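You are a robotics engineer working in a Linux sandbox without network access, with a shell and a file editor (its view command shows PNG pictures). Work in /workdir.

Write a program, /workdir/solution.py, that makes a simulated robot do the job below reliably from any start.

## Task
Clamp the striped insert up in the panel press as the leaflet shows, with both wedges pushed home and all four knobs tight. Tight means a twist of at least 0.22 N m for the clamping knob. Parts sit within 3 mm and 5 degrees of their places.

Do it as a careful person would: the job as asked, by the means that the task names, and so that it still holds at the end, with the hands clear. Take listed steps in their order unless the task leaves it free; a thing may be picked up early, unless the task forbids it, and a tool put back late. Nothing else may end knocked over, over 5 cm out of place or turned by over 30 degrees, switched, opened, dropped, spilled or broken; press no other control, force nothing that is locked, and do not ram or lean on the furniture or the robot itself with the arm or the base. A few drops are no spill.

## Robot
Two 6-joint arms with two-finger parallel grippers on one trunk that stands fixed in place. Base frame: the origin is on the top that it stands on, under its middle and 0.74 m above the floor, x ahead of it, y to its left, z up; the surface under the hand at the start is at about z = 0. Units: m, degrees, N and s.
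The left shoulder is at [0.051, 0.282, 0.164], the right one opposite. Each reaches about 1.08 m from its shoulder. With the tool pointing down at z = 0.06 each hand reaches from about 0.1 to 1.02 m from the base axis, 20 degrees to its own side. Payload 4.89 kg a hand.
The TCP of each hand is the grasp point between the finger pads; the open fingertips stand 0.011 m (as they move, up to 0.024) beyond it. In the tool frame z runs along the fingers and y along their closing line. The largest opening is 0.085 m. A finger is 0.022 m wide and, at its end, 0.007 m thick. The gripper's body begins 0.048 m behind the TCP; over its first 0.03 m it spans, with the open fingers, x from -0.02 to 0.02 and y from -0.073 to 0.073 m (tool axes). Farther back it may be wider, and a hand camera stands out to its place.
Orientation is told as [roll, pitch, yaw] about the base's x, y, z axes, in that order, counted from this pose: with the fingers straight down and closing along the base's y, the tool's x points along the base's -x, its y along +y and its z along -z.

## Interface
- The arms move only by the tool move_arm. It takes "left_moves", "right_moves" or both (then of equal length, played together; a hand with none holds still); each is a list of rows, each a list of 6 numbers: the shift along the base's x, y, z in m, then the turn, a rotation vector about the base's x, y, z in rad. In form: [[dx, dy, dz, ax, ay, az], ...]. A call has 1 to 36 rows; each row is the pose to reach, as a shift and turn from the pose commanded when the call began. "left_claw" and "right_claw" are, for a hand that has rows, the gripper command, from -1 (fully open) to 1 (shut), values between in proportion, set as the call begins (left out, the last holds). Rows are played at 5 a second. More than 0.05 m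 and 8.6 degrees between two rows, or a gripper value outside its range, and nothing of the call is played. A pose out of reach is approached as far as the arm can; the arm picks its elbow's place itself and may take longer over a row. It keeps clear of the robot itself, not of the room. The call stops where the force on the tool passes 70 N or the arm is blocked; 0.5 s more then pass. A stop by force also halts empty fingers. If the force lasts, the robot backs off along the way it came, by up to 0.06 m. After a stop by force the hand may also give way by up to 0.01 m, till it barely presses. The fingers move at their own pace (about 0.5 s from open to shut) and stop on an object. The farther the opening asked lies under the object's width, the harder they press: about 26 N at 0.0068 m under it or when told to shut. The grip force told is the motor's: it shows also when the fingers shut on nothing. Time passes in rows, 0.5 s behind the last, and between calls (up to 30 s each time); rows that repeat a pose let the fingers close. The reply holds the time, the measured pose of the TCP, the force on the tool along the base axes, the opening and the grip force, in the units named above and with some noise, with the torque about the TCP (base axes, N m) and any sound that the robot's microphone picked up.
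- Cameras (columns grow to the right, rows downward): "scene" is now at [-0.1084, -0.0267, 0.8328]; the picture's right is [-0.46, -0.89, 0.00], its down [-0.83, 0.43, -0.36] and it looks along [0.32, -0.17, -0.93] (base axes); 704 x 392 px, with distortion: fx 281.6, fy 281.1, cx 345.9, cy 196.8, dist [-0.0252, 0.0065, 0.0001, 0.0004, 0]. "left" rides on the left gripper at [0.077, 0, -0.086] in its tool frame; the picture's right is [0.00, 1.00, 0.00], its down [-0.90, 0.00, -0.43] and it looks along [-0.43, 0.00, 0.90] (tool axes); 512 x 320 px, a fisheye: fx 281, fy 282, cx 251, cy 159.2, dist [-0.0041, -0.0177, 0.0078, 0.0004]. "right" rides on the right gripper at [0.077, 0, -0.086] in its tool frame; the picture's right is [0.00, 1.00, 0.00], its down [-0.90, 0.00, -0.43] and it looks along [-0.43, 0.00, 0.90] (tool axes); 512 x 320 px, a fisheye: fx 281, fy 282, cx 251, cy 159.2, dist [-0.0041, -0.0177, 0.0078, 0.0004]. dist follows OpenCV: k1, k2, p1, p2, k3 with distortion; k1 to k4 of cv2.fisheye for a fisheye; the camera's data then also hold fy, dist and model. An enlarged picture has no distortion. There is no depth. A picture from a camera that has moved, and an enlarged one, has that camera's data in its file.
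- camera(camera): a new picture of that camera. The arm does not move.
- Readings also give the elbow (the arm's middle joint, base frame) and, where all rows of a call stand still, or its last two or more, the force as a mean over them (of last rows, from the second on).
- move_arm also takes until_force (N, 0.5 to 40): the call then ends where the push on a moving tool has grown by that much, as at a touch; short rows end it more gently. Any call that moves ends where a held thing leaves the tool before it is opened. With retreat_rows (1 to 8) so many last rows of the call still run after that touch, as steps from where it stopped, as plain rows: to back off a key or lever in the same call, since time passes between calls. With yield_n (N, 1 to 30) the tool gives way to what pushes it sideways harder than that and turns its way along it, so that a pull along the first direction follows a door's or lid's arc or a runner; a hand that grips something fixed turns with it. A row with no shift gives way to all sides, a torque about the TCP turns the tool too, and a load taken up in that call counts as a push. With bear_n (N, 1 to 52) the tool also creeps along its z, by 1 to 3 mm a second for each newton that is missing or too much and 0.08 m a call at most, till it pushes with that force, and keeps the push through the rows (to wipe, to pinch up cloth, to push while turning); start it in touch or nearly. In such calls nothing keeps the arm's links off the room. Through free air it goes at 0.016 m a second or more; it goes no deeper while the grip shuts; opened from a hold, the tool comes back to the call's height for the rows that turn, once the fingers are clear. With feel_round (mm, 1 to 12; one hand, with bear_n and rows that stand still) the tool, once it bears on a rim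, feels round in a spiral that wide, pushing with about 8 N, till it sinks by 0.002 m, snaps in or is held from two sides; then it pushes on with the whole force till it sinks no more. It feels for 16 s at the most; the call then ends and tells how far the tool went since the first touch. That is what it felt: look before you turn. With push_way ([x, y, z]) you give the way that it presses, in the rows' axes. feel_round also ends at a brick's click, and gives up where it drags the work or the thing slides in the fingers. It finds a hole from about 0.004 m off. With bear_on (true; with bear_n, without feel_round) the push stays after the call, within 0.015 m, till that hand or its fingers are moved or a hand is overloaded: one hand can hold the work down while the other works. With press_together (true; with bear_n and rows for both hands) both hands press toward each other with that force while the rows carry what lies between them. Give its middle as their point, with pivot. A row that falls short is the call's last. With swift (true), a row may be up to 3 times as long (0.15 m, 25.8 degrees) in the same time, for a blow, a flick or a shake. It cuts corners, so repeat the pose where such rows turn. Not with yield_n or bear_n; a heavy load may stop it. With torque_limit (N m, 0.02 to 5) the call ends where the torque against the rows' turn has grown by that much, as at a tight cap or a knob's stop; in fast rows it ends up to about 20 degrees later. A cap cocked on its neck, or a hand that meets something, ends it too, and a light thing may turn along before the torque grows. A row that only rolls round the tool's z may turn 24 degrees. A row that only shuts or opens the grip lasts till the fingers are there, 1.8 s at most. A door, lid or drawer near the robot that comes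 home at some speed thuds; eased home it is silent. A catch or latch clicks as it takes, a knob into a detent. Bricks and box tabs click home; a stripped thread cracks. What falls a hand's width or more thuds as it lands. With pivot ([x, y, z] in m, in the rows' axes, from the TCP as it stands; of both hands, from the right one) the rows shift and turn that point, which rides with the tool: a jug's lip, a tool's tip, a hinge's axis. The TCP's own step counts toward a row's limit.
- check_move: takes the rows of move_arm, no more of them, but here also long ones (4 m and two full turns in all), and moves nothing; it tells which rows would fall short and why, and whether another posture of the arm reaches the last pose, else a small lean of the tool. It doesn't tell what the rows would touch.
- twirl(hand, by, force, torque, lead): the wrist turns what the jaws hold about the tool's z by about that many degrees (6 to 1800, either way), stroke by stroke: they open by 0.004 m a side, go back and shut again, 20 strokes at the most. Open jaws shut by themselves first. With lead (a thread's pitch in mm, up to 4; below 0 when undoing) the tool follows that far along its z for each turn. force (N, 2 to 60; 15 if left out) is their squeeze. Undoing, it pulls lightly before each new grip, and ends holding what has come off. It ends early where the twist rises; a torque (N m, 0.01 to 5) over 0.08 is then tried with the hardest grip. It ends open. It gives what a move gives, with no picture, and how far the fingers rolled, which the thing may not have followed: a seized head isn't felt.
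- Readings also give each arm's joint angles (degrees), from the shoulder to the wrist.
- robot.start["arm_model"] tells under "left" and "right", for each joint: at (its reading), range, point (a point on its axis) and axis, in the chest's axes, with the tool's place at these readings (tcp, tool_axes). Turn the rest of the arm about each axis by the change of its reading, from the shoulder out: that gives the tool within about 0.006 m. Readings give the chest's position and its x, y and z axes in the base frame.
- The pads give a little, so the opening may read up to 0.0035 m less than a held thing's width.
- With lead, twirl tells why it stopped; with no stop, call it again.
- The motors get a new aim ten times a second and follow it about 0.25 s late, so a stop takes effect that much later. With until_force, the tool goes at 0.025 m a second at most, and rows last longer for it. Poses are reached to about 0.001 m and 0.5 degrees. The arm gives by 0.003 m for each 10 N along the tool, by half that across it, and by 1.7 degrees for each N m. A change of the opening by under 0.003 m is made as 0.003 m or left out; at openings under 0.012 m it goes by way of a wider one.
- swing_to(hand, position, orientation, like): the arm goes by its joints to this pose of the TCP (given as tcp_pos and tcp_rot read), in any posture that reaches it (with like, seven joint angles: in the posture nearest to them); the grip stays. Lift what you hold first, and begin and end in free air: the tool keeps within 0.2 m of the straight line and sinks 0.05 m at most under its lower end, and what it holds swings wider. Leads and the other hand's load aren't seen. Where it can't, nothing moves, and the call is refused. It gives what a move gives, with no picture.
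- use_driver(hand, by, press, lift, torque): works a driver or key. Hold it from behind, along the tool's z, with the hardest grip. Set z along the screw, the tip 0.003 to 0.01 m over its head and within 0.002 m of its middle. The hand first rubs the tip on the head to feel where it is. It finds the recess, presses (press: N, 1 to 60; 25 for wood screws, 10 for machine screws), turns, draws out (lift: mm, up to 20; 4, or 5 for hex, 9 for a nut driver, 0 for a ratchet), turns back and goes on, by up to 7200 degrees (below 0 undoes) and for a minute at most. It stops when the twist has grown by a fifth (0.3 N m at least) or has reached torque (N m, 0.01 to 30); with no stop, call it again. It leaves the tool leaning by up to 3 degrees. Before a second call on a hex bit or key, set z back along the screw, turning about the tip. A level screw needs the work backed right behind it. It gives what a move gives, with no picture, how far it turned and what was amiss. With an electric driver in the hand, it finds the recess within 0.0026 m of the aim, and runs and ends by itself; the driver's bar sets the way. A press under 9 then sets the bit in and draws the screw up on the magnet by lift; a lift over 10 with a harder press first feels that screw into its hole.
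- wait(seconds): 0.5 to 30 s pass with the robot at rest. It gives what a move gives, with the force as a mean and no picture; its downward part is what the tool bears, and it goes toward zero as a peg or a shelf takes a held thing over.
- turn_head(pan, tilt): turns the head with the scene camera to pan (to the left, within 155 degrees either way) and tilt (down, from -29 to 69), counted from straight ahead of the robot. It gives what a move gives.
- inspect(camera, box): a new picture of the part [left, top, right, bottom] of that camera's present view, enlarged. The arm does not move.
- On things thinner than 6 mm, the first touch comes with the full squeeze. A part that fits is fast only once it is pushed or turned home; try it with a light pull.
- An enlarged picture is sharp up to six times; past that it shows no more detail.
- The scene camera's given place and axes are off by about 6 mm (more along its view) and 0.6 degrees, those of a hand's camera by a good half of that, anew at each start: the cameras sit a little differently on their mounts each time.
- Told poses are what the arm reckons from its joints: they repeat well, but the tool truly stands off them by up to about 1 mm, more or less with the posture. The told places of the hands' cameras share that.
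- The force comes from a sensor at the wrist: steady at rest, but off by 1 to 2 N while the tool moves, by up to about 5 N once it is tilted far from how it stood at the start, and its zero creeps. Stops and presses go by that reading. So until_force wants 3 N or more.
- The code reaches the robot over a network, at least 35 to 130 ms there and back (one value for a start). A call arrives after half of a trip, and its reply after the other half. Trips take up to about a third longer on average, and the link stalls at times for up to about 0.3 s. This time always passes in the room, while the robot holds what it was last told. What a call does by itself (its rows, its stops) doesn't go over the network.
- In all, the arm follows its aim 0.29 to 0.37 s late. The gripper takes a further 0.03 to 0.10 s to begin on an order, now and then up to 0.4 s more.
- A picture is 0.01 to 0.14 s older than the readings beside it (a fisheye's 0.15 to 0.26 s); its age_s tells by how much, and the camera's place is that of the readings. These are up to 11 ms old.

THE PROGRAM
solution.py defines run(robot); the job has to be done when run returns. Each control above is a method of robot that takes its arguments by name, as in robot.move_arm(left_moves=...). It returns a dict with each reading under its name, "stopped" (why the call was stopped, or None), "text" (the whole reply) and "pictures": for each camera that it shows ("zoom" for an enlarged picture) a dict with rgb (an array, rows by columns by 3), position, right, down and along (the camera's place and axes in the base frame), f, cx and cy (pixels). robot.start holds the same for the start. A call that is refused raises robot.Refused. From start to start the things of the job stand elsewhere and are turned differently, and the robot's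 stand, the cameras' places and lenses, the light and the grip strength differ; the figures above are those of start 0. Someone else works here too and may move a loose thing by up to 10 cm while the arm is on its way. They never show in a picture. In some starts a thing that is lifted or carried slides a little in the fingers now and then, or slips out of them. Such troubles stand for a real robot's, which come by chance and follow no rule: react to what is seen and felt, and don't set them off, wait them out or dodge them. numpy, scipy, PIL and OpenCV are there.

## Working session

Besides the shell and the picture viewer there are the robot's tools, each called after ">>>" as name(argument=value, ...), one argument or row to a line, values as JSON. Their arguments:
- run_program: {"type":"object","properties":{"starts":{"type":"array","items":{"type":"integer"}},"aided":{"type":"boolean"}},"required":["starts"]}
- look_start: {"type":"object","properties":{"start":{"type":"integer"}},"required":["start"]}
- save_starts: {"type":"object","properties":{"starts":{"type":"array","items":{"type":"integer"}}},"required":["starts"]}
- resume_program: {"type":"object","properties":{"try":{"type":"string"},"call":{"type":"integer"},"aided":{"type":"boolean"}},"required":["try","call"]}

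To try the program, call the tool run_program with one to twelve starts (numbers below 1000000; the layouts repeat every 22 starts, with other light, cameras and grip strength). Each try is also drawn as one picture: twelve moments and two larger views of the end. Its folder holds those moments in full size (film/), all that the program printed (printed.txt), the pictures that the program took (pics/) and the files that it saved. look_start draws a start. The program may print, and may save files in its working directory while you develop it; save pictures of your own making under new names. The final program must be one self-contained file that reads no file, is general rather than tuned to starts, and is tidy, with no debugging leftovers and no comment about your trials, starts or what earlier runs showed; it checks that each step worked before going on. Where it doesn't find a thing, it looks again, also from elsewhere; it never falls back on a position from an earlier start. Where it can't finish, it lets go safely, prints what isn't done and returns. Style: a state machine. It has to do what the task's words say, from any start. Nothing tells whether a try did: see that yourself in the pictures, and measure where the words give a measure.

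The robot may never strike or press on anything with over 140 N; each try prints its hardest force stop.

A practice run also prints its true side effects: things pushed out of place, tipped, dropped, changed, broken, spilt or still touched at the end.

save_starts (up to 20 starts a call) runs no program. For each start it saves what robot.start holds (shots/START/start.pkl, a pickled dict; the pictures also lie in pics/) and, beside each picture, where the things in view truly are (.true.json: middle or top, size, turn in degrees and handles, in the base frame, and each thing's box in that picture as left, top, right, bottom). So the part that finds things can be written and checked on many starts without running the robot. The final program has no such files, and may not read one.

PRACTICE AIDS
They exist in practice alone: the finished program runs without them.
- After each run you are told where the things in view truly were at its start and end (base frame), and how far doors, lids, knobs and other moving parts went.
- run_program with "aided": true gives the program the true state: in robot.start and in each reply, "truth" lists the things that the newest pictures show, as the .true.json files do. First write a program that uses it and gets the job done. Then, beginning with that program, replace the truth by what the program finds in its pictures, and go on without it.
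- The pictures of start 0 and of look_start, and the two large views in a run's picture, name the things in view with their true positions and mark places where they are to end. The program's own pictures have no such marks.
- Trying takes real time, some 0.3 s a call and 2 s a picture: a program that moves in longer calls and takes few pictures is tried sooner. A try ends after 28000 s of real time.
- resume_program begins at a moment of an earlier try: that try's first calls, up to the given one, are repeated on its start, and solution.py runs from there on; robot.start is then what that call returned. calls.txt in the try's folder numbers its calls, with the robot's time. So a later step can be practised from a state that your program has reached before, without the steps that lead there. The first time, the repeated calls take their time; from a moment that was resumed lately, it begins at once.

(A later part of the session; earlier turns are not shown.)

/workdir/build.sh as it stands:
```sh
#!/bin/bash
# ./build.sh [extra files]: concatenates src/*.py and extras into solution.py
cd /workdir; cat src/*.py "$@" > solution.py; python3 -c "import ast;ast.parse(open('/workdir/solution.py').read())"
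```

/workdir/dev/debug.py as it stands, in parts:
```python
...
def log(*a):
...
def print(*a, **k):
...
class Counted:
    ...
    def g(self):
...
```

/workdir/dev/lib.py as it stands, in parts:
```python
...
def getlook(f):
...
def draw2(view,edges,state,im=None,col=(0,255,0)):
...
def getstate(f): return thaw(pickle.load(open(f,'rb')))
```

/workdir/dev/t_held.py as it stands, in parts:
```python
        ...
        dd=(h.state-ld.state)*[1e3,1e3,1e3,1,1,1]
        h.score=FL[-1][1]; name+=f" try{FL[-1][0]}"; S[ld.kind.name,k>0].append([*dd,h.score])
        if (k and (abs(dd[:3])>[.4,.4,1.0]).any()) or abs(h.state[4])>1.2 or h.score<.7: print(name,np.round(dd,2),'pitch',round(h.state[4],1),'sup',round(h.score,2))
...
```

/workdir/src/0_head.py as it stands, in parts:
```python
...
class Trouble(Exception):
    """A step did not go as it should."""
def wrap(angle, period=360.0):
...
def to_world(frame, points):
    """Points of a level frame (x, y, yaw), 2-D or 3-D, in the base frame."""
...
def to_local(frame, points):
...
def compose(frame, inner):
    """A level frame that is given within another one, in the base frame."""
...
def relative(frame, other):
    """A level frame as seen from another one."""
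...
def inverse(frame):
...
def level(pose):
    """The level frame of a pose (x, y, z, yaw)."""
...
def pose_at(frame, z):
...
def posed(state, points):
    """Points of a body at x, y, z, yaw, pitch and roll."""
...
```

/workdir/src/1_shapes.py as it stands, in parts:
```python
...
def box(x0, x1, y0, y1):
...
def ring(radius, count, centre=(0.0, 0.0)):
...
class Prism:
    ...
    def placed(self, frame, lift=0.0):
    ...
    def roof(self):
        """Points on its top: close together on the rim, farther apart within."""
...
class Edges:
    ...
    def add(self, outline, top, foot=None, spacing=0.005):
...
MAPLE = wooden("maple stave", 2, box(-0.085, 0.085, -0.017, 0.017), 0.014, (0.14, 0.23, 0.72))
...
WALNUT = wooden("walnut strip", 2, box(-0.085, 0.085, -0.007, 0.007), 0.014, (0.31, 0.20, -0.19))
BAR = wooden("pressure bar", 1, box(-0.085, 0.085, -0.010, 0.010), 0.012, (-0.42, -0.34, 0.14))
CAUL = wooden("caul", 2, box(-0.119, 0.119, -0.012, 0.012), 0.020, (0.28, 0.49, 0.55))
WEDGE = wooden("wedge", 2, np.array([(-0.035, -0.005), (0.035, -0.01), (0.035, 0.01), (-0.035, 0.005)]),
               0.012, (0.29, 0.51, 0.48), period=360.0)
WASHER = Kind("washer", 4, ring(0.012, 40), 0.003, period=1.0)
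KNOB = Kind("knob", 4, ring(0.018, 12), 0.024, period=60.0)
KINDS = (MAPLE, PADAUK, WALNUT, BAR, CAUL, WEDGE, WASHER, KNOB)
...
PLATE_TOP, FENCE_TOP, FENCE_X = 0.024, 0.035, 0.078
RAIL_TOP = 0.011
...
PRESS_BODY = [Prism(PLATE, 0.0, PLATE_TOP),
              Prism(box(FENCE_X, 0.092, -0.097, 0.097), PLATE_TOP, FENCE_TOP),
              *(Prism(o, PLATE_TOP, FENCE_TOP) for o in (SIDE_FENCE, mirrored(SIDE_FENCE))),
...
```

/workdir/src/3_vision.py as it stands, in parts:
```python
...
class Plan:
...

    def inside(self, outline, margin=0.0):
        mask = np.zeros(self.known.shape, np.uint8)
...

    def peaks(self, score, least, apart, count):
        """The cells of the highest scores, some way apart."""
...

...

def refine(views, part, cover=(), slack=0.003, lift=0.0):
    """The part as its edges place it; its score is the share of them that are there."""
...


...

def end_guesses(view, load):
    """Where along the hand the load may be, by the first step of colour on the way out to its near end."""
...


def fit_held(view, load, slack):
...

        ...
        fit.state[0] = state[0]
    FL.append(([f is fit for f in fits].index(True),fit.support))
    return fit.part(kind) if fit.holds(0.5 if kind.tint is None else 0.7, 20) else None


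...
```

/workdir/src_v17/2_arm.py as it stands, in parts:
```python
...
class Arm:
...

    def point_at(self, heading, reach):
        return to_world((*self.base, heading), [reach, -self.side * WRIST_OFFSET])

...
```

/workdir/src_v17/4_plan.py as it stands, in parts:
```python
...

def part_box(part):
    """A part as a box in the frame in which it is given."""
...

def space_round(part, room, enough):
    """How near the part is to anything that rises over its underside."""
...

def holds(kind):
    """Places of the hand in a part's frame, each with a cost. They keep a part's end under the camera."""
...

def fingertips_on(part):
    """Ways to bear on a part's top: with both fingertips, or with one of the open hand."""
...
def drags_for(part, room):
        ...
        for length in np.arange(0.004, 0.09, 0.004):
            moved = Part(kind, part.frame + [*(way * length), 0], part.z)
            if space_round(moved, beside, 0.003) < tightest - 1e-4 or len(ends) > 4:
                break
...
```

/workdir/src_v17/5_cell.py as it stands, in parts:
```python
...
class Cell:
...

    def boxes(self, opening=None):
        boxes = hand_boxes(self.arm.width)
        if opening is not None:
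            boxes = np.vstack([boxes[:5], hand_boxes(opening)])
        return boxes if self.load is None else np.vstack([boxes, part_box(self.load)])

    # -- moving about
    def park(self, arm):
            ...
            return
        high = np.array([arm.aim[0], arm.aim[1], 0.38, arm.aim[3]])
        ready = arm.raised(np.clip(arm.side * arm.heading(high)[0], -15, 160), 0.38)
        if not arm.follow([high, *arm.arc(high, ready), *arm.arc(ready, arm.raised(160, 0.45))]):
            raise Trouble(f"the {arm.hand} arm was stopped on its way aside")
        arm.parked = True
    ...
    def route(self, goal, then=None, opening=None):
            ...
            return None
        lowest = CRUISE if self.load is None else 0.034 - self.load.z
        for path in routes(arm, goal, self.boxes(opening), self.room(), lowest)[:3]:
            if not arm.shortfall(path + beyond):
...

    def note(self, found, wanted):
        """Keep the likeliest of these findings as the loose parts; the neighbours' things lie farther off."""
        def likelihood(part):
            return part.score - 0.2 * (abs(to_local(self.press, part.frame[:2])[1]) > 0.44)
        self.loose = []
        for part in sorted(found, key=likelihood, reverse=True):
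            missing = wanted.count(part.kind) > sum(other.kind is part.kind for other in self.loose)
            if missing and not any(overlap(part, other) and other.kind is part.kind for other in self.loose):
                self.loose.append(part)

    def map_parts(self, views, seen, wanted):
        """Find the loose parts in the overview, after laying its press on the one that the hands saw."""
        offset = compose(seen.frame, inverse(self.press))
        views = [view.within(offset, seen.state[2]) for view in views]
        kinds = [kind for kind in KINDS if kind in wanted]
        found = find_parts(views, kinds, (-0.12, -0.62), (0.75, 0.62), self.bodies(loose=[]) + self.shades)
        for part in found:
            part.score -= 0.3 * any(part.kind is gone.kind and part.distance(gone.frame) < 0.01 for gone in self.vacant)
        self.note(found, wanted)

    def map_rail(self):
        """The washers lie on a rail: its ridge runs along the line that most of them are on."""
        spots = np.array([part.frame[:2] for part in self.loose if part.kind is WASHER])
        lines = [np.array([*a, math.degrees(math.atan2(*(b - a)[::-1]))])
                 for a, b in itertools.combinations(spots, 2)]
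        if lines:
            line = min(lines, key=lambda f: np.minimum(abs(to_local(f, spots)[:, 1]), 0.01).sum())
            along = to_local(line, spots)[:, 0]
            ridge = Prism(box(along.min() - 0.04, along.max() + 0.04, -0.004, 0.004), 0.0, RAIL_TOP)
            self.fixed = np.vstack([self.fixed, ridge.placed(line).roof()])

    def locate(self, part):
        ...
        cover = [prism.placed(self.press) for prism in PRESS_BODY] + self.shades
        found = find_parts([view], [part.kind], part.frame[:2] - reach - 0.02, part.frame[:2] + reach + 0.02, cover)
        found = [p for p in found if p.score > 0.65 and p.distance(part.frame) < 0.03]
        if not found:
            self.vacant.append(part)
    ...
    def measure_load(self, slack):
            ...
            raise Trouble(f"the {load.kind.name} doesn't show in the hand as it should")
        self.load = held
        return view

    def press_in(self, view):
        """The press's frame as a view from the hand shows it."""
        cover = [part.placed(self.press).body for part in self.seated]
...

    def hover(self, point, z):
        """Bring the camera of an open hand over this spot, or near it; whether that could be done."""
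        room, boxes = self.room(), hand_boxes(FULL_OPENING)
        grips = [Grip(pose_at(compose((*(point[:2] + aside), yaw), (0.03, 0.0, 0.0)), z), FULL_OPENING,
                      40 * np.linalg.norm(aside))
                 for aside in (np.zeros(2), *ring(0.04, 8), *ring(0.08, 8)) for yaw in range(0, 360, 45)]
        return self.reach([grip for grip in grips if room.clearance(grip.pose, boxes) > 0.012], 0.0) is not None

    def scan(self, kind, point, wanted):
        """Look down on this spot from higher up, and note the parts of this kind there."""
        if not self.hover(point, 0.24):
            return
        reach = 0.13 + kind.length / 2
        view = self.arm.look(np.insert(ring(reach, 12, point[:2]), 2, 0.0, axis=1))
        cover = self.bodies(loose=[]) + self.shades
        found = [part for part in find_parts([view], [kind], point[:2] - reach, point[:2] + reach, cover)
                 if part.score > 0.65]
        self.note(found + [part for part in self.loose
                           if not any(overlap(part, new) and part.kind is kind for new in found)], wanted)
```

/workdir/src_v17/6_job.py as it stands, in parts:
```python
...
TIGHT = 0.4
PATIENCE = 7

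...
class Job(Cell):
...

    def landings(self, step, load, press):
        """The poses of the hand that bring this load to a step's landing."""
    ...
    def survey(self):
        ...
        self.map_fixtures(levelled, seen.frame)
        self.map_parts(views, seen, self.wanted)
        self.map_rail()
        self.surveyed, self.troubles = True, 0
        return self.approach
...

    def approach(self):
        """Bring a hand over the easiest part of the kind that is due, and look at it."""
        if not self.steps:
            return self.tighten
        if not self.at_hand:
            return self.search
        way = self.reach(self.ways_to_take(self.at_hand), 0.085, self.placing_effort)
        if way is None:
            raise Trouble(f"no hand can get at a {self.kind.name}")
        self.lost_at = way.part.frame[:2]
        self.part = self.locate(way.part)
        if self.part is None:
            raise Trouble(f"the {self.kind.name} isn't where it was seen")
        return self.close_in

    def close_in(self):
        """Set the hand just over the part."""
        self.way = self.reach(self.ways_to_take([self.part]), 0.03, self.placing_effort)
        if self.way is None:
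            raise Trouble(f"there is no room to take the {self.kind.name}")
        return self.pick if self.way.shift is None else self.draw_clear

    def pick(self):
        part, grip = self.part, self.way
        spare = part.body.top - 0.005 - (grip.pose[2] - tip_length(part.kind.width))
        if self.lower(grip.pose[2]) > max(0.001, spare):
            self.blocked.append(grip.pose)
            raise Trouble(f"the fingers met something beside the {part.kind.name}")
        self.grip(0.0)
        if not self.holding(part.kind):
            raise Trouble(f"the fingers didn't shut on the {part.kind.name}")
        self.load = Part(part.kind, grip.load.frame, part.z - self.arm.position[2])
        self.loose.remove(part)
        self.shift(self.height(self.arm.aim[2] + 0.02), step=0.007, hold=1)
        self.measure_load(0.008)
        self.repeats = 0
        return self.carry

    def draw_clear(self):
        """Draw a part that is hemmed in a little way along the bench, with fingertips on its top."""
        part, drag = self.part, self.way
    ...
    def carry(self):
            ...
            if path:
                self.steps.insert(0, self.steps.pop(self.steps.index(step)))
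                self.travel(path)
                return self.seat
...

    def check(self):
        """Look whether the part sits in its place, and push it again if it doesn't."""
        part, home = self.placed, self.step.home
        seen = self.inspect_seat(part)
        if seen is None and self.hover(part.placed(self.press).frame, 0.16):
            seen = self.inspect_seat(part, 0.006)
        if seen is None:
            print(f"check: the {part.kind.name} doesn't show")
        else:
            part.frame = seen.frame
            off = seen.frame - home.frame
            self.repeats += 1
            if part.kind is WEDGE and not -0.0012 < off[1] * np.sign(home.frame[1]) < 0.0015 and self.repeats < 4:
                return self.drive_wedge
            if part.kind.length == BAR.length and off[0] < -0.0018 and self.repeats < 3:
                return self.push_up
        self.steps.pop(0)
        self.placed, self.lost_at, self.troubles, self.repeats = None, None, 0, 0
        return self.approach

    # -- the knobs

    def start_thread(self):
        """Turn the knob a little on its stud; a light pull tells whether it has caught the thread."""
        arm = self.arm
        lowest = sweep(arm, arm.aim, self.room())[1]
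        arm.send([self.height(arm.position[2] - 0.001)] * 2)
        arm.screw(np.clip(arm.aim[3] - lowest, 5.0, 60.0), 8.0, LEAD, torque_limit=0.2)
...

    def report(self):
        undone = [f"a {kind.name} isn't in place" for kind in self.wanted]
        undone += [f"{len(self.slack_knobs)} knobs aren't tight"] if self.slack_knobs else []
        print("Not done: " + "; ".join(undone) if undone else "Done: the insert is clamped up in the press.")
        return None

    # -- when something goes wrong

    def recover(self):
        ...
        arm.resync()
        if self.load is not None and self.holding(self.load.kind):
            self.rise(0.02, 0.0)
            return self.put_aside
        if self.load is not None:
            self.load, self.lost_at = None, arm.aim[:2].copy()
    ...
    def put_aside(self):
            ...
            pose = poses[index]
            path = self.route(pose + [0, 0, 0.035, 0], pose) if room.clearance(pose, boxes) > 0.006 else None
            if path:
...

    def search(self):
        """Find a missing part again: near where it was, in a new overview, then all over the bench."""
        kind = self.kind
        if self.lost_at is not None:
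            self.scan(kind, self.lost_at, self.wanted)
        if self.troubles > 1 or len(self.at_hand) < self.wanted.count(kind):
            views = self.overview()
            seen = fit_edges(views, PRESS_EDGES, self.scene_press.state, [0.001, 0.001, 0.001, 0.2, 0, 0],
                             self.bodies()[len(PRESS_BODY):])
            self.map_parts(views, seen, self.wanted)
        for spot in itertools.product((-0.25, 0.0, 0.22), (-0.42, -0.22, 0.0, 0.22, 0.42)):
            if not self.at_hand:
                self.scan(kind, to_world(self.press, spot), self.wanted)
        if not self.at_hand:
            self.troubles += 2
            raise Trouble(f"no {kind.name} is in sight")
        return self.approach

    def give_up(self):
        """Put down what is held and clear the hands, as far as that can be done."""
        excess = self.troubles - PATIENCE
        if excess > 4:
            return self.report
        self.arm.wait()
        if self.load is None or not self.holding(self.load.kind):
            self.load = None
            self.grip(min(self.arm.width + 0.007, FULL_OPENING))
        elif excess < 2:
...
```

```bash
cd /workdir && python3 - <<'E'
def sub(path, old, new, n=1):
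    s=open(path).read(); assert s.count(old)>=1, (path, old[:60]); open(path,'w').write(s.replace(old,new,n))
sub('src/3_vision.py','''    FL.append(([f is fit for f in fits].index(True),fit.support))
''','')
s=open('src/3_vision.py').read()
i=s.index('def refine('); j=s.index('def end_guesses')
s=s[:i]+'''def turns_of(part):
    """The states that a rough sight of the part leaves open."""
    return [part.state + [0, 0, 0, turn, 0, 0] for turn in {WEDGE: (0, 180), KNOB: (0, 20, 40)}.get(part.kind, (0,))]


def refine(views, part, cover=(), slack=0.003):
    """The part as its edges place it, at the same height and tilt."""
    turn = {WASHER: 0.0, KNOB: 12.0, WEDGE: 4.0}.get(part.kind, 1.5)
    fits = [fit_edges(views, part.kind.edges, state, [slack, slack, 0, turn, 0, 0], cover) for state in turns_of(part)]
    return max(fits, key=lambda fit: fit.support).part(part.kind)


def guess_parts(views, kind, low, high, cover, z, ease=0.0):
    """Rough places at which the bench, seen from above, looks like a part of this kind."""
    if kind.tint is not None:
        plan = Plan(views, low, high, 0.002, z + kind.height - 0.001, cover)
        width, step = (0.015, 10) if kind is WEDGE else (kind.width, 3)
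        score, yaws = plan.rectangles(plan.likeness(kind.tint), kind.length, width, np.arange(0, 180, step))
        return [Part(kind, np.array([*plan.xy[cell], yaws[cell]]), z, score[cell])
                for cell in plan.peaks(score, 0.4 - ease, 0.015, kind.count + 5)]
    plan = Plan(views, low, high, 0.001, z + kind.height, cover)
    if kind is WASHER:
        score = 0.6 * plan.roundness(0.012) + 0.4 * plan.roundness(0.00425)
    else:
        plain = (plan.tint[..., 2] < 0.15) & (abs(plan.tint[..., :2]).max(-1) < 0.13) & plan.known
        score = plan.roundness(0.005) * plan.band_mean(plain, 0.008, 0.014) ** 2
    return [Part(kind, np.array([*plan.xy[cell], 0.0]), z, score[cell])
            for cell in plan.peaks(score, 0.55 - ease, 0.02, kind.count + 2)]


def distinct(found, before=()):
    """The best of the findings that claim a spot, unless one from before has it."""
    parts = []
    for part in sorted(found, key=lambda p: -p.score):
        if not any(overlap(part, other) for other in (*before, *parts)):
            parts.append(part)
    return parts


def find_parts(views, kinds, low, high, cover, z=None):
    """The likely parts of these kinds that lie level between two corners of the bench."""
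    parts = []
    for kind in kinds:
        found = []
        taken = [other.body for other in parts if other.kind is CAUL]
        for guess in guess_parts(views, kind, low, high, [*cover, *taken], RAIL_TOP * (kind is WASHER) if z is None else z):
            part = refine([sharpest(views, guess)], guess, cover)
            if part.score > (0.35 if kind is KNOB else 0.5) and part.distance(guess.frame) < 0.015:
                part.score = (part.score + guess.score) / 2
                found.append(part)
        parts += distinct(found, parts)
    return parts


def find_strays(views, kind, low, high, cover):
    """The parts of this kind at any height and tilt, from views that are some way apart."""
    guesses = [guess for z in (0.0, 0.012, PLATE_TOP, 0.038, 0.058)
               for guess in guess_parts(views[:1], kind, low, high, cover, z, ease=0.2)]
    turn, pitch, roll = {WASHER: (0, 20, 20), KNOB: (12, 10, 10), WEDGE: (6, 10, 8)}.get(kind, (2, 6, 7))
    found = []
    for guess in sorted(guesses, key=lambda p: -p.score)[:16]:
        for state in turns_of(guess):
            fit = fit_edges(views, kind.edges, state, [0.003, 0.003, 0.006, turn, pitch, roll], cover)
            if fit.support > 0.35:
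                fit = fit_edges(views, kind.edges, fit.state, [0.002, 0.001, 0.003, turn / 3, pitch / 2, roll], cover)
                found.append(fit.part(kind))
    return [part for part in found if part.score > 0.7 and part.z > -0.005]


'''+s[j:]
open('src/3_vision.py','w').write(s)
E
sed -i 's/h.score=FL\[-1\]\[1\]; name+=f" try{FL\[-1\]\[0\]}"; //' dev/t_held.py
for s in 3 10 5; do sed -n '/== search/,$p' runs/017_start$s/log.txt | grep -v "check \[" | grep -B1 "inspect {'camera': '[lr]" | grep -v "^--" | cut -c1-100 | head -12; done
```

```text
   # 137 r 10 [  0.2959  -0.1295   0.24   -45.    ] 0.085  err [-0.1 -0.2  0.2] [0.1, 0.1] F [ 0.1 -
   # 138 inspect {'camera': 'right', 'box': [85, 0, 415, 220]}
   # 150 r 7 [   0.2875   -0.5641    0.1135 -179.845 ] 0.028  err [-0.   0.3  0.3] [0.1, 0.2] F [ 0.
   # 151 inspect {'camera': 'right', 'box': [104, 0, 397, 268]}
   # 155 r 14 [  0.2765  -0.5941   0.24   -90.    ] 0.085  err [ 0.2 -0.6 -0.2] [0.0, -0.3] F [ 0.2 
   # 156 inspect {'camera': 'right', 'box': [85, 0, 416, 223]}
   # 167 r 7 [   0.2727   -0.5642    0.1135 -179.8498] 0.028  err [-0.1 -0.7 -0.4] [-0.3, -0.2] F [ 
   # 168 inspect {'camera': 'right', 'box': [103, 0, 398, 268]}
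   # 172 r 20 [  0.283   -0.5854   0.24   -45.    ] 0.085  err [-0.2  0.   0.2] [0.3, -0.1] F [ 0.6 
   # 173 inspect {'camera': 'right', 'box': [84, 0, 414, 220]}
   # 184 r 7 [   0.2873   -0.5641    0.1135 -179.8296] 0.028  err [0.3 0.2 0.6] [0.1, 0.1] F [ 0.  -
   # 185 inspect {'camera': 'right', 'box': [104, 0, 397, 268]}
   # 180 l 7 [  0.1575  -0.1579   0.24   -90.    ] 0.085  err [-0.3  0.3 -0.3] [0.0, -0.1] F [ 0.4  
   # 181 inspect {'camera': 'left', 'box': [86, 0, 416, 223]}
   # 192 l 20 [ 0.1531 -0.109   0.1124 14.9387] 0.048  err [-0.4 -0.4 -0.3] [0.2, 0.0] F [ 0.6  0.  
   # 193 inspect {'camera': 'left', 'box': [102, 5, 399, 270]}
   # 197 l 7 [ 0.2015 -0.1041  0.24    0.    ] 0.085  err [0.6 0.5 0.5] [-0.1, 0.1] F [ 0.1 -0.1  0.
   # 198 inspect {'camera': 'left', 'box': [86, 0, 415, 223]}
   # 209 l 20 [ 0.1531 -0.109   0.1124 14.9367] 0.048  err [ 0.8 -0.4  0.2] [-0.2, 0.0] F [ 0.5  0.3
   # 210 inspect {'camera': 'left', 'box': [104, 3, 401, 269]}
   # 214 l 7 [ 0.2015 -0.1041  0.24    0.    ] 0.085  err [0.4 0.2 0.8] [0.1, -0.2] F [-0.1 -0.2 -0.
   # 215 inspect {'camera': 'left', 'box': [85, 0, 415, 222]}
   # 226 l 21 [ 0.1531 -0.109   0.1124 14.9278] 0.048  err [0.1 0.4 0.4] [0.0, 0.2] F [ 0.5  0.5 -0.
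   # 227 inspect {'camera': 'left', 'box': [102, 4, 399, 270]}
   # 87 r 6 [  0.357   -0.2867   0.24   -90.    ] 0.085  err [-0.6 -0.1  0.3] [0.0, -0.2] F [ 0.9 -0
   # 88 inspect {'camera': 'right', 'box': [86, 0, 416, 223]}
   # 90 r 6 [  0.3588  -0.2761   0.1135 -94.3847] 0.028  err [-0.2  0.1  0.2] [0.1, -0.2] F [ 0.3 -0
   # 91 inspect {'camera': 'right', 'box': [105, 0, 399, 267]}
   # 96 r 4 [  0.3592  -0.2763   0.0485 -94.4295]   err [-0.2  0.2  0.6] [0.0, -0.2] F [ 0.1 -0.4  0
   # 97 inspect {'camera': 'right', 'box': [165, 0, 337, 248]}
== seat walnut strip call 99 t 196 cpu 40
   # 100 inspect {'camera': 'right', 'box': [170, 0, 331, 248]}
   # 101 r 3 [  0.323   -0.0586   0.0741 -90.0641]   err [-0.3 -0.3 -0. ] [0.0, 0.0] F [0.2 0.3 1.3]
   # 102 inspect {'camera': 'right', 'box': [184, 0, 318, 247]}
== check walnut strip call 112 t 214 cpu 41
   # 113 inspect {'camera': 'right', 'box': [246, 0, 340, 270]}
```

```bash
cd /workdir && python3 - <<'E'
def sub(path, old, new, n=1):
    s=open(path).read(); assert s.count(old)>=1, (path, old[:60]); open(path,'w').write(s.replace(old,new,n))
def between(path, a, b, new):
    s=open(path).read(); i=s.index(a); j=s.index(b,i) if b else len(s); open(path,'w').write(s[:i]+new+s[j:])
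P='src/4_plan.py'
between(P,'def part_box','def space_round','''def part_box(part, droop=0.0):
    """A part as a box in the frame in which it is given."""
    body = part.body
    x, y = body.outline.T
    return np.array([(x.min(), x.max(), 0.0, abs(y).max(), body.foot - droop)])


''')
between(P,'def holds(kind)','def fingertips_on','''def holds(part):
    """Places of the hand in a part's frame, each with a cost. They keep a part's end under the camera."""
    kind = part.kind
    if kind.tint is None:
        lean = np.radians(part.tilt) * [1, -1]
        return [(compose((0, 0, yaw), (aside, 0, 0)), 200 * abs(aside) + 12 * abs(to_local((0, 0, yaw), lean)[1]))
                for yaw in range(0, 360, 60 if kind is KNOB and not part.astray else 15)
                for aside in ((0.0, 0.0065, -0.0065) if any(part.tilt) else (0.0,))]
    if kind is WEDGE:
        return [((0.023, 0.0, 0.0), 0.0), ((0.023, 0.0, 180.0), 1.5), ((0.008, 0.0, 0.0), 3.0), ((0.008, 0.0, 180.0), 3.5)]
    least = kind.length / 2 - (0.081 if kind is CAUL else 0.074)
    return [(compose((0, 0, flip), (-least - more, 0, 0)), 40 * more)
            for flip in (0.0, 180.0) for more in (0.0, 0.008, 0.016, 0.024)]


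def grip_depth(part):
    """How far under a part's top the fingertips go."""
    if part.kind is WASHER:
        return 0.0045 if part.z == RAIL_TOP or any(part.tilt) else 0.0033
    return {BAR: 0.007, WEDGE: 0.009, CAUL: 0.014, KNOB: 0.012}.get(part.kind, 0.010)


def grips_on(part, room):
    """The grips for which there is room, best first."""
    kind, grips, depth = part.kind, [], grip_depth(part)
    room = room.near(part.frame, kind.length / 2 + 0.13)
    if space_round(part, room.between(TALL), 0.005) < 0.005:
        return grips
    if part.z != RAIL_TOP:
        room = room.between(part.body.foot + 0.001)
    for place, cost in holds(part):
        spot = np.array([place[0] * (kind.tint is not None), 0.0, kind.height / 2])
        x, y, z = posed(part.state, spot) - posed(part.state * [1, 1, 1, 1, 0, 0], spot)
        frame, span = compose(part.frame + [x, y, 0], place), kind.span(place[0])
        pose = pose_at(frame, max(part.z + z + kind.height - depth, -0.0003) + tip_length(span))
        margin, opening = max((min(0.7 * play, room.clearance(pose, hand_boxes(span + 2 * play))), span + 2 * play)
                              for play in (0.007, 0.0045, 0.003, 0.002))
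        overhead = room.between(TALL).clearance(pose, hand_boxes(opening))
        if margin > 0.0013 and overhead > 0.004:
            load = Part(kind, relative(frame, part.frame), part.z - pose[2], tilt=part.tilt)
            grips.append(Grip(pose, opening, cost + 1000 * (0.005 - margin) + 50 * (0.02 - overhead), part, load))
    return sorted(grips, key=lambda grip: grip.cost)


''')
sub(P,'''            moved = Part(kind, part.frame + [*(way * length), 0], part.z)
''','''            moved = Part(kind, part.frame + [*(way * length), 0], part.z, tilt=part.tilt)
''')
sub('src/2_arm.py','''    def point_at(self''','''    def ceiling(self, point):
        """How high the TCP can rise over this point."""
        return math.sqrt(max(0.8 ** 2 - (self.heading(point)[1] - 0.1) ** 2, 0.0)) - 0.078

    def point_at(self''')
C='src/5_cell.py'
sub(C,'''        return boxes if self.load is None else np.vstack([boxes, part_box(self.load)])
''','''        return boxes if self.load is None else np.vstack([boxes, part_box(self.load, 0.08 * self.load.kind.length)])
''')
sub(C,'''    def boxes(self, opening=None):
''','''    def boxes(self, opening=None):
        """The hand at its present opening and at this one, and its load, which may droop on the way."""
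''')
sub(C,'''        high = np.array([arm.aim[0], arm.aim[1], 0.38, arm.aim[3]])
        ready = arm.raised(np.clip(arm.side * arm.heading(high)[0], -15, 160), 0.38)
        if not arm.follow([high, *arm.arc(high, ready), *arm.arc(ready, arm.raised(160, 0.45))]):
''','''        heading, reach = arm.heading(arm.aim)
        up = pose_at(level(arm.aim), max(arm.aim[2], min(0.38, arm.ceiling(arm.aim))))
        high = np.array([*arm.point_at(heading, min(reach, 0.72)), 0.38, arm.aim[3]])
        ready = arm.raised(np.clip(arm.side * heading, -15, 160), 0.38)
        if not arm.follow([up, high, *arm.arc(high, ready), *arm.arc(ready, arm.raised(160, 0.45))]):
''')
sub(C,"0.034 - self.load.z\n","0.034 - self.load.body.foot\n")
between(C,'    def note(self','    def map_rail','''    def note(self, found, wanted):
        """Keep the likeliest of these findings and of the older ones as the loose parts.

        The neighbours' things lie farther off.
        """
        def likelihood(part):
            return part.score - 0.2 * (abs(to_local(self.press, part.frame[:2])[1]) > 0.44)
        older = [part for part in self.loose if not any(overlap(part, new) and part.kind is new.kind for new in found)]
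        self.loose = []
        for part in sorted(found + older, key=likelihood, reverse=True):
            if wanted.count(part.kind) > sum(other.kind is part.kind for other in self.loose):
                self.loose.append(part)

    def map_parts(self, views, seen, kinds, wanted):
        """Find loose parts in the overview, after laying its press on the one that the hands saw."""
        offset = compose(seen.frame, inverse(self.press))
        views = [view.within(offset, seen.state[2]) for view in views]
        found = find_parts(views, kinds, (-0.12, -0.62), (0.75, 0.62), self.bodies(loose=[]) + self.shades)
        self.note([part for part in found
                   if not any(part.kind is gone.kind and overlap(part, gone) for gone in self.vacant)], wanted)

    def map_behind_press(self, wanted):
        """The press hides what lies close behind it from the head: look there with a hand."""
        strip = to_world(self.press, box(0.11, 0.21, -0.21, 0.21))
        if self.hover(strip.mean(0), 0.24):
            view = self.arm.look(np.insert(strip, 2, 0.0, axis=1))
            kinds = [kind for kind in KINDS if kind is not WASHER]
            found = find_parts([view], kinds, strip.min(0), strip.max(0), self.bodies(loose=[]) + self.shades)
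            self.note([part for part in found if part.score > 0.7], wanted)

''')
sub(C,'''        found = find_parts([view], [part.kind], part.frame[:2] - reach - 0.02, part.frame[:2] + reach + 0.02, cover)
        found = [p for p in found if p.score > 0.65 and p.distance(part.frame) < 0.03]
''','''        if part.astray:
            found = [refine([view], part, cover, 0.002)]
        else:
            low, high = part.frame[:2] - reach - 0.02, part.frame[:2] + reach + 0.02
            found = find_parts([view], [part.kind], low, high, cover, part.z)
        found = [p for p in found if p.score > (0.55 if part.astray else 0.65) and p.distance(part.frame) < 0.03]
''')
sub(C,'''        self.load = held
        return view
''','''        self.load = held
        if abs(held.tilt[0]) > (2.8 if held.kind.length >= BAR.length else 6.0):
            raise Trouble(f"the {load.kind.name} has tipped in the fingers")
        return view
''')
between(C,'    def hover(self',None,'''    def hover(self, point, z):
        """Bring an open hand over this spot, or near it; whether that could be done."""
        room, boxes = self.room(), hand_boxes(FULL_OPENING)
        grips = [Grip(np.array([*(point[:2] + aside), z, yaw]), FULL_OPENING, 40 * np.linalg.norm(aside))
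                 for aside in (np.zeros(2), *ring(0.04, 8), *ring(0.08, 8)) for yaw in range(0, 360, 45)]
        return self.reach([grip for grip in grips if room.clearance(grip.pose, boxes) > 0.012], 0.0) is not None

    def rested(self, part):
        """The part set level on what is under it, if that is how it lies."""
        flat = Part(part.kind, part.frame, 0.0, part.score)
        under = Room(np.vstack([self.fixed, *(prism.roof() for prism in self.bodies(loose=[]))]))
        footprint = part_box(Part(part.kind, np.zeros(3))) * 0.7
        flat.z = round(under.between(0.0, part.z + 0.004).floor(pose_at(part.frame, 0.0), footprint, 0.001, 0.0), 4)
        along, across = np.radians(part.tilt) * [part.kind.length / 2, part.kind.width / 2]
        return flat if abs(part.z - flat.z) < 0.004 and abs(along) < 0.0025 and abs(across) < 0.0025 else part

    def scan(self, kind, point, wanted):
        """Look down on this spot from three places, and note the parts of this kind there, however they lie."""
        if not self.hover(point, 0.22):
            return
        arm, reach = self.arm, 0.12 + kind.length / 2
        window = np.insert(ring(reach, 12, point[:2]), 2, 0.02, axis=1)
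        views, middle = [arm.look(window)], arm.aim
        for aside in to_world((0, 0, middle[3]), [(-0.04, 0.05), (-0.04, -0.05), (0.04, 0.05), (0.04, -0.05)]):
            path = self.route(middle + [*aside, 0, 0]) if len(views) < 3 else None
            if path:
                self.travel(path)
                views.append(arm.look(window))
        seated = [part.placed(self.press) for part in self.seated if part.kind is kind]
        found = find_strays(views, kind, point[:2] - reach, point[:2] + reach, self.bodies(loose=[]) + self.shades)
        found = [part for part in found if not any(overlap(part, other) and part.z < other.z + 0.007 for other in seated)]
        self.note([self.rested(part) for part in distinct(found)], wanted)
''')
J='src/6_job.py'
sub(J,'PATIENCE = 7','PATIENCE = 10')
sub(J,'''        self.map_parts(views, seen, self.wanted)
        self.map_rail()
''','''        self.map_parts(views, seen, KINDS, self.wanted)
        self.map_rail()
        self.map_behind_press(self.wanted)
''')
between(J,'    def approach(self)','    def draw_clear','''    def approach(self):
        """Bring a hand over the easiest part of the kind that is due, and look at it. One that is astray goes first."""
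        if not self.steps:
            return self.tighten
        if not self.at_hand:
            return self.search
        parts = [part for part in self.at_hand if part.astray] or self.at_hand
        way = self.reach(self.ways_to_take(parts), 0.085, self.placing_effort)
        self.part = parts[0] if way is None else way.part
        self.lost_at = self.part.frame[:2]
        if way is None:
            self.vacant.append(self.part)
            raise Trouble(f"no hand can get at a {self.kind.name}")
        self.part = self.locate(self.part)
        if self.part is None:
            raise Trouble(f"the {self.kind.name} isn't where it was seen")
        return self.close_in

    def close_in(self):
        """Set the hand just over the part; the hand that has seen it, if it can."""
        self.way = self.reach(self.ways_to_take([self.part]), 0.03,
                              lambda arm, way: self.placing_effort(arm, way) + 20 * (arm is not self.arm))
        if self.way is None:
            raise Trouble(f"there is no room to take the {self.kind.name}")
        return self.pick if self.way.shift is None else self.draw_clear

    def pick(self):
        """Take the part and lift it. One that lay aslant is laid down level first."""
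        part, grip = self.part, self.way
        if self.lower(grip.pose[2]) > max(0.0022, grip_depth(part) - 0.005):
            self.blocked.append(grip.pose)
            raise Trouble(f"the fingers met something beside the {part.kind.name}")
        self.grip(0.0)
        if not self.holding(part.kind):
            raise Trouble(f"the fingers didn't shut on the {part.kind.name}")
        self.load = Part(part.kind, grip.load.frame, part.z - self.arm.position[2], tilt=part.tilt)
        self.loose.remove(part)
        self.shift(self.height(self.arm.aim[2] + 0.02), step=0.007, hold=1)
        self.repeats = 0
        if any(part.tilt):
            return self.put_aside
        self.measure_load(0.008)
        return self.carry

''')
between(J,'    def check(self)','    # -- the knobs','''    def check(self):
        """Look whether the part sits in its place, and push it again if it doesn't."""
        part, home = self.placed, self.step.home
        spot = part.placed(self.press).frame
        seen = self.inspect_seat(part)
        if seen is None and self.hover(spot, 0.16):
            seen = self.inspect_seat(part, 0.006)
        if seen is not None:
            part.frame = seen.frame
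            off = seen.frame - home.frame
            self.repeats += 1
            if part.kind is WEDGE and not -0.0012 < off[1] * np.sign(home.frame[1]) < 0.0015 and self.repeats < 4:
                return self.drive_wedge
            if part.kind.length == BAR.length and off[0] < -0.0018 and self.repeats < 3:
                return self.push_up
        elif part.kind is not KNOB:
            self.seated.remove(part)
            self.placed, self.lost_at = None, spot[:2]
            raise Trouble(f"the {part.kind.name} doesn't show in its place")
        return self.tick_off

    def tick_off(self):
        self.steps.pop(0)
        self.placed, self.lost_at, self.troubles, self.repeats = None, None, 0, 0
        return self.approach

''')
between(J,'    def report(self)','    # -- when something','''    def report(self):
        missing = [f"{self.wanted.count(kind)} x {kind.name}" for kind in KINDS if kind in self.wanted]
        undone = [f"not in place: {', '.join(missing)}"] if missing else []
        undone += [f"knobs not tight: {len(self.slack_knobs)}"] if self.slack_knobs else []
        print("Not done: " + "; ".join(undone) if undone else "Done: the insert is clamped up in the press.")
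        return None

''')
sub(J,'''        if self.load is not None and self.holding(self.load.kind):
            self.rise(0.02, 0.0)
''','''        if self.load is not None and self.holding(self.load.kind):
            self.load.tilt = (20.0, 0.0)
            self.rise(0.02, 0.0)
''')
sub(J,"path = self.route(pose + [0, 0, 0.035, 0], pose)","path = self.route(pose + [0, 0, 0.045, 0], pose)")
between(J,'    def search(self)','    def give_up','''    def search(self):
        """Find a missing part again: near where it was, in a new overview, then all over the bench."""
        kind = self.kind
        if self.lost_at is not None:
            self.scan(kind, self.lost_at, self.wanted)
        for step, part in itertools.product(self.due, self.at_hand):
            x, y, yaw = relative(step.home.placed(self.press).frame, part.frame)
            if np.linalg.norm([x, y, (part.z - step.home.z) / 2, wrap(yaw, kind.period) / 2000]) < 0.002:
                self.choose(step)
                self.loose.remove(part)
                self.seated.append(step.home)
                return self.tick_off
        if not self.at_hand:
            views = self.overview()
            seen = fit_edges(views, PRESS_EDGES, self.scene_press.state, [0.001, 0.001, 0.001, 0.2, 0, 0],
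                             self.bodies()[len(PRESS_BODY):])
            self.map_parts(views, seen, [kind], self.wanted)
        for spot in itertools.product((0.0, -0.22, 0.22), (0.0, -0.2, 0.2, -0.4, 0.4)):
            if not self.at_hand:
                self.scan(kind, to_world(self.press, spot), self.wanted)
        if not self.at_hand:
            self.troubles += 3
            self.vacant = []
            raise Trouble(f"no {kind.name} is in sight")
        return self.approach

''')
sub(J,'''                self.steps.insert(0, self.steps.pop(self.steps.index(step)))
''','''                self.choose(step)
''')
sub(J,'''    def landings(self''','''    def choose(self, step):
        self.steps.insert(0, self.steps.pop(self.steps.index(step)))

    def landings(self''')
E
cat > dev/inject.py <<'E'


# ---- development only: drop parts on purpose on the way, to practise the recovery
import random
RNG = [None]; DROPS = {}
def truth_of(job, kind):
    out = []
    for t in job.arm.reply.get("truth") or TRUTH[0] or []:
        if kind.name.split()[-1] in t["name"] and kind.name.split()[0] in t["name"]:
            out.append((t["centre"], t["yaw"], t["tilt"], t["foot_top_z"]))
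    return out
TRUTH = [None]
_getattr = Counted.__getattr__
def getattr2(self, name):
    v = _getattr(self, name)
    if name != "inspect": return v
    def call(*a, **k):
        r = v(*a, **k); TRUTH[0] = r.get("truth"); return r
    return call
Counted.__getattr__ = getattr2
_travel = Cell.travel
def travel(self, path, opening=None):
    import sys
    if RNG[0] is None: RNG[0] = random.Random(int(self.robot.start["pictures"]["scene"]["rgb"].sum()))
    rng = RNG[0]
    if path and self.load is not None and sys._getframe(1).f_code.co_name == "carry":
        key = len(self.steps)
        if DROPS.get(key, 0) < 1 and rng.random() < CHANCE.get(self.load.kind.name, 0.3):
            DROPS[key] = DROPS.get(key, 0) + 1
            cut = max(1, min(len(path), int(len(path) * (0.05 + 1.1 * rng.random() ** 0.6))))
            _travel(self, path[:cut], opening)
            self.arm.send([self.arm.aim] * 2, self.arm.width + 0.008)
            self.arm.send([self.arm.aim], 0.0)
            log("   dropped at", self.arm.aim)
            raise Trouble("injected slip")
    return _travel(self, path, opening)
Cell.travel = travel
CHANCE = {"washer": 0.5, "knob": 0.5, "caul": 0.5, "wedge": 0.5}
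_scan = Cell.scan
def scan(self, kind, point, wanted):
    _scan(self, kind, point, wanted)
    log("   scan", kind.name, point, "found", [(p.state, round(p.score, 2)) for p in self.loose if p.kind is kind and p.distance(point) < .25])
    log("   truth", [t for t in truth_of(self, kind) if np.hypot(t[0][0] - point[0], t[0][1] - point[1]) < .25])
Cell.scan = scan
E
cat >> dev/debug.py <<'E'
E
python3 - <<'E'
import sys; sys.path.insert(0,'/workdir/dev')
exec(open('/workdir/dev/lib.py').read())
for st,ls,k,pt in ((3,[138],WALNUT,(.28,-.12)),(10,[181,198,215],MAPLE,(.17,-.1)),(10,[181],MAPLE,(.17,-.1))):
    Ls=[getlook(f'/workdir/runs/017_start{st}/look_{n}.pkl') for n in ls]; L=Ls[0]
    cover=[p.placed(L['press']) for p in PRESS_BODY]+[p.placed(L['press']).body for p in L['seated']]
    t=time.time(); f=find_strays([x['view'] for x in Ls],k,np.array(pt)-.2,np.array(pt)+.2,cover); print(time.time()-t)
    for p in sorted(f,key=lambda p:-p.score): print(p.state,round(p.score,2))
E
```

```text
3.0525436401367188
[  0.2707  -0.1222   0.0441 101.7081   2.3263  -3.3715] 0.98
[ 0.3366 -0.1194  0.0306 90.8944 -2.6572  7.3469] 0.93
[  0.2703  -0.1183   0.0272 101.8267  -0.8411  -0.9346] 0.93
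[  0.2702  -0.1195   0.0297 102.1072  -5.0794  -0.0423] 0.93
[  0.2713  -0.1194   0.0233 101.7365   0.3481  -2.9501] 0.93
[  0.2753  -0.1376   0.0192 101.9305  -3.29    -2.3914] 0.84
[  0.2679  -0.1095   0.044  101.8434   1.4401  -3.2875] 0.82
[  0.2687  -0.1057   0.0218 101.5503   2.9402  -3.2381] 0.79
[ 0.3298 -0.1124  0.0479 90.9439 -2.8522 11.0116] 0.7
7.019506216049194
[  0.1679  -0.0989   0.0253  17.4558 -13.5122  14.6626] 1.0
[  0.1679  -0.0989   0.0254  17.4659 -13.729   14.6728] 1.0
[  0.1679  -0.0989   0.0253  17.4646 -13.6916  14.664 ] 1.0
[  0.1678  -0.0989   0.0254  17.4687 -13.8096  14.6739] 1.0
[  0.1679  -0.0989   0.0254  17.4648 -13.6997  14.666 ] 1.0
3.0185534954071045
[  0.168   -0.0989   0.0247  17.32   -13.1454  14.4947] 1.0
[  0.168   -0.0989   0.0245  17.3145 -13.0588  14.4624] 1.0
```

```bash
cd /workdir && python3 - <<'E'
import sys; sys.path.insert(0,'/workdir/dev')
exec(open('/workdir/dev/lib.py').read())
L=getlook('/workdir/runs/017_start3/look_138.pkl'); print([(p.kind.name,p.frame) for p in L['seated']])
im=draw2(L['view'],WALNUT.edges,np.array([ 0.3366,-0.1194,0.0306,90.8944,-2.6572,7.3469]))
L=getlook('/workdir/runs/017_start10/look_181.pkl')
im2=draw2(L['view'],MAPLE.edges,np.array([0.1679,-0.0989,0.0253,17.4558,-13.5122,14.6626]))
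Image.fromarray(np.hstack([im,im2])).save('/tmp/a.png')
E
```

```text
[('maple stave', array([ 0.061 ,  0.    , 89.9714])), ('walnut strip', array([ 0.037 ,  0.0003, 89.946 ])), ('padauk stave', array([ 0.013 ,  0.0002, 89.8528]))]
```

View /tmp/a.png

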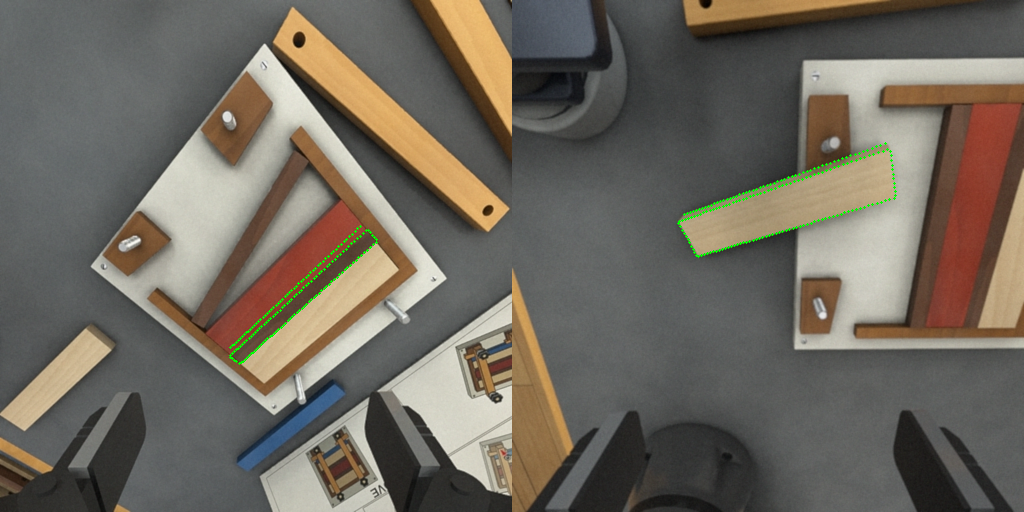

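```bash
cd /workdir && sed -i 's/part.z < other.z + 0.007/part.z < other.z + 0.01/' src/5_cell.py && ./build.sh dev/debug.py dev/inject.py && cat > dev/lint.py <<'E'
# undefined names / attributes and long lines in src
import ast,glob,builtins,re
src=''.join(open(f).read() for f in sorted(glob.glob('/workdir/src/*.py'))); t=ast.parse(src)
defs=set(dir(builtins)); attrs=set(); used=set(); usedn=set()
for n in ast.walk(t):
    if isinstance(n,(ast.FunctionDef,ast.ClassDef)): defs.add(n.name); attrs.add(n.name)
    if isinstance(n,ast.Name): (defs if isinstance(n.ctx,ast.Store) else usedn).add(n.id)
    if isinstance(n,ast.arg): defs.add(n.arg)
    if isinstance(n,ast.alias): defs.add(n.asname or n.name)
    if isinstance(n,ast.ExceptHandler) and n.name: defs.add(n.name)
    if isinstance(n,ast.AnnAssign): attrs.add(n.target.id)
    if isinstance(n,ast.Attribute):
        if isinstance(n.ctx,ast.Store): attrs.add(n.attr)
        else:
            used.add(n.attr)
for n in ast.walk(t):
    if isinstance(n,ast.Name) and n.id not in defs: print('undefined',n.id,n.lineno)
    if isinstance(n,ast.Attribute) and isinstance(n.value,ast.Name) and n.value.id in('self','arm','part','load','kind','grip','way','view','fit','step','home') and n.attr not in attrs: print('attr?',n.value.id,n.attr,n.lineno)
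    if isinstance(n,ast.FunctionDef) and n.name not in used|usedn and not n.name.startswith('__'): print('unused',n.name)
for n in t.body:
    if isinstance(n,ast.Assign):
        for x in ast.walk(n.targets[0]):
            if isinstance(x,ast.Name) and x.id not in usedn: print('unused',x.id)
print(len(src.splitlines()),'lines; long:',[i+1 for i,l in enumerate(src.splitlines()) if len(l)>120])
E
python3 dev/lint.py; python3 - <<'E'
import sys; sys.path.insert(0,'/workdir/dev')
exec(open('/workdir/dev/lib.py').read())
job=getstate('/workdir/runs/017_start10/state_188_approach.pkl')
def fix(p): p.__dict__.setdefault('tilt',(0.,0.)); return p
for p in job.loose+job.seated: fix(p)
job.loose=[p for p in job.loose if p.kind is not MAPLE]
m=Part(MAPLE,np.array([0.1679,-0.0989,17.4558]),0.0253,1,(-13.5,14.66)); m=job.rested(m); job.loose.append(m); job.repeats=0
for w in sorted(job.ways_to_take([m]),key=lambda w:w.cost)[:3]: print(w.pose,w.opening,w.cost,w.shift)
for p in (Part(WALNUT,np.array([.2713,-.1194,101.7]),.0233,1,(.3,-3)),Part(WASHER,np.array([.26,-.12,0]),.0255,1,(3,-3)),Part(WASHER,np.array([.2,-.32,0]),.001,1,(3,-3)),Part(WASHER,np.array([.2,-.32,0]),.005,1,(30,-3)),Part(KNOB,np.array([.31,-.1,0]),.039,1,(2,-3))):
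    p=job.rested(p); g=grips_on(p,job.room()); print(p.kind.name,p.state,len(g),g[0].pose,g[0].cost)
w=[p for p in job.loose if p.kind is WASHER][0]; print(job.rested(Part(WASHER,w.frame,.012,1,(1,1))).z==RAIL_TOP)
E
```

```text
unused inside
1918 lines; long: [810, 979, 1411, 1704, 1864]
[ 0.1567 -0.1043  0.0497 17.4558] 0.048 0.10000000000000026 None
[  0.1771  -0.0979   0.0548 197.4558] 0.048 0.10000000000000026 None
[ 0.1493 -0.1066  0.0478 17.4558] 0.048 0.42000000000000026 NoneTraceback (most recent call last):
  File "<stdin>", line 10, in <module>
IndexError: list index out of range
```

```bash
cd /workdir && python3 - <<'E'
s=open('/workdir/src/3_vision.py').read()
i=s.index('    def inside(self'); j=s.index('    def peaks(')
open('/workdir/src/3_vision.py','w').write(s[:i]+s[j:])
import sys; sys.path.insert(0,'/workdir/dev')
exec(open('/workdir/dev/lib.py').read())
job=getstate('/workdir/runs/017_start10/state_188_approach.pkl'); print(job.press)
job.loose=[p for p in job.loose if p.kind is not MAPLE]; job.repeats=0
for p in (Part(WALNUT,np.array([.2513,-.0694,101.7]),.0233,1,(.3,-3)),Part(WASHER,np.array([.26,-.1,0]),.0255,1,(3,-3)),Part(WASHER,np.array([.2,-.32,0]),.001,1,(3,-3)),Part(WASHER,np.array([.2,-.32,0]),.005,1,(30,-3)),Part(KNOB,np.array([.31,-.1,0]),.039,1,(2,-3))):
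    p=job.rested(p); g=job.ways_to_take([p]); print(p.kind.name,p.state,len(g),g[0].pose,g[0].cost,g[0].shift)
w=[p for p in job.loose if p.kind is WASHER][0]; print(job.rested(Part(WASHER,w.frame,.012,1,(1,1))).z==RAIL_TOP)
E
./build.sh dev/debug.py dev/inject.py
```

```text
[ 0.3045 -0.1199 -0.0333]
walnut strip [  0.2513  -0.0694   0.024  101.7      0.       0.    ] 6 [  0.2535  -0.0802   0.0525 101.7   ] 0.6897614697451877 None
washer [ 0.26  -0.1    0.024  0.     0.     0.   ] 10 [ 0.26   -0.1     0.0479  0.    ] 0.10000000000000026 None
washer [ 0.2  -0.32  0.    0.    0.    0.  ] 19 [ 0.2    -0.32    0.0239 90.    ] 0.10000000000000026 None
washer [ 0.2   -0.32   0.005  0.    30.    -3.   ] 59 [  0.2007  -0.3199   0.0275 180.    ] 0.7283185307179596 None
knob [ 0.31  -0.1    0.038  0.     0.     0.   ] 24 [ 0.31   -0.1     0.0732  0.    ] 0.10000000000000026 None
True
```

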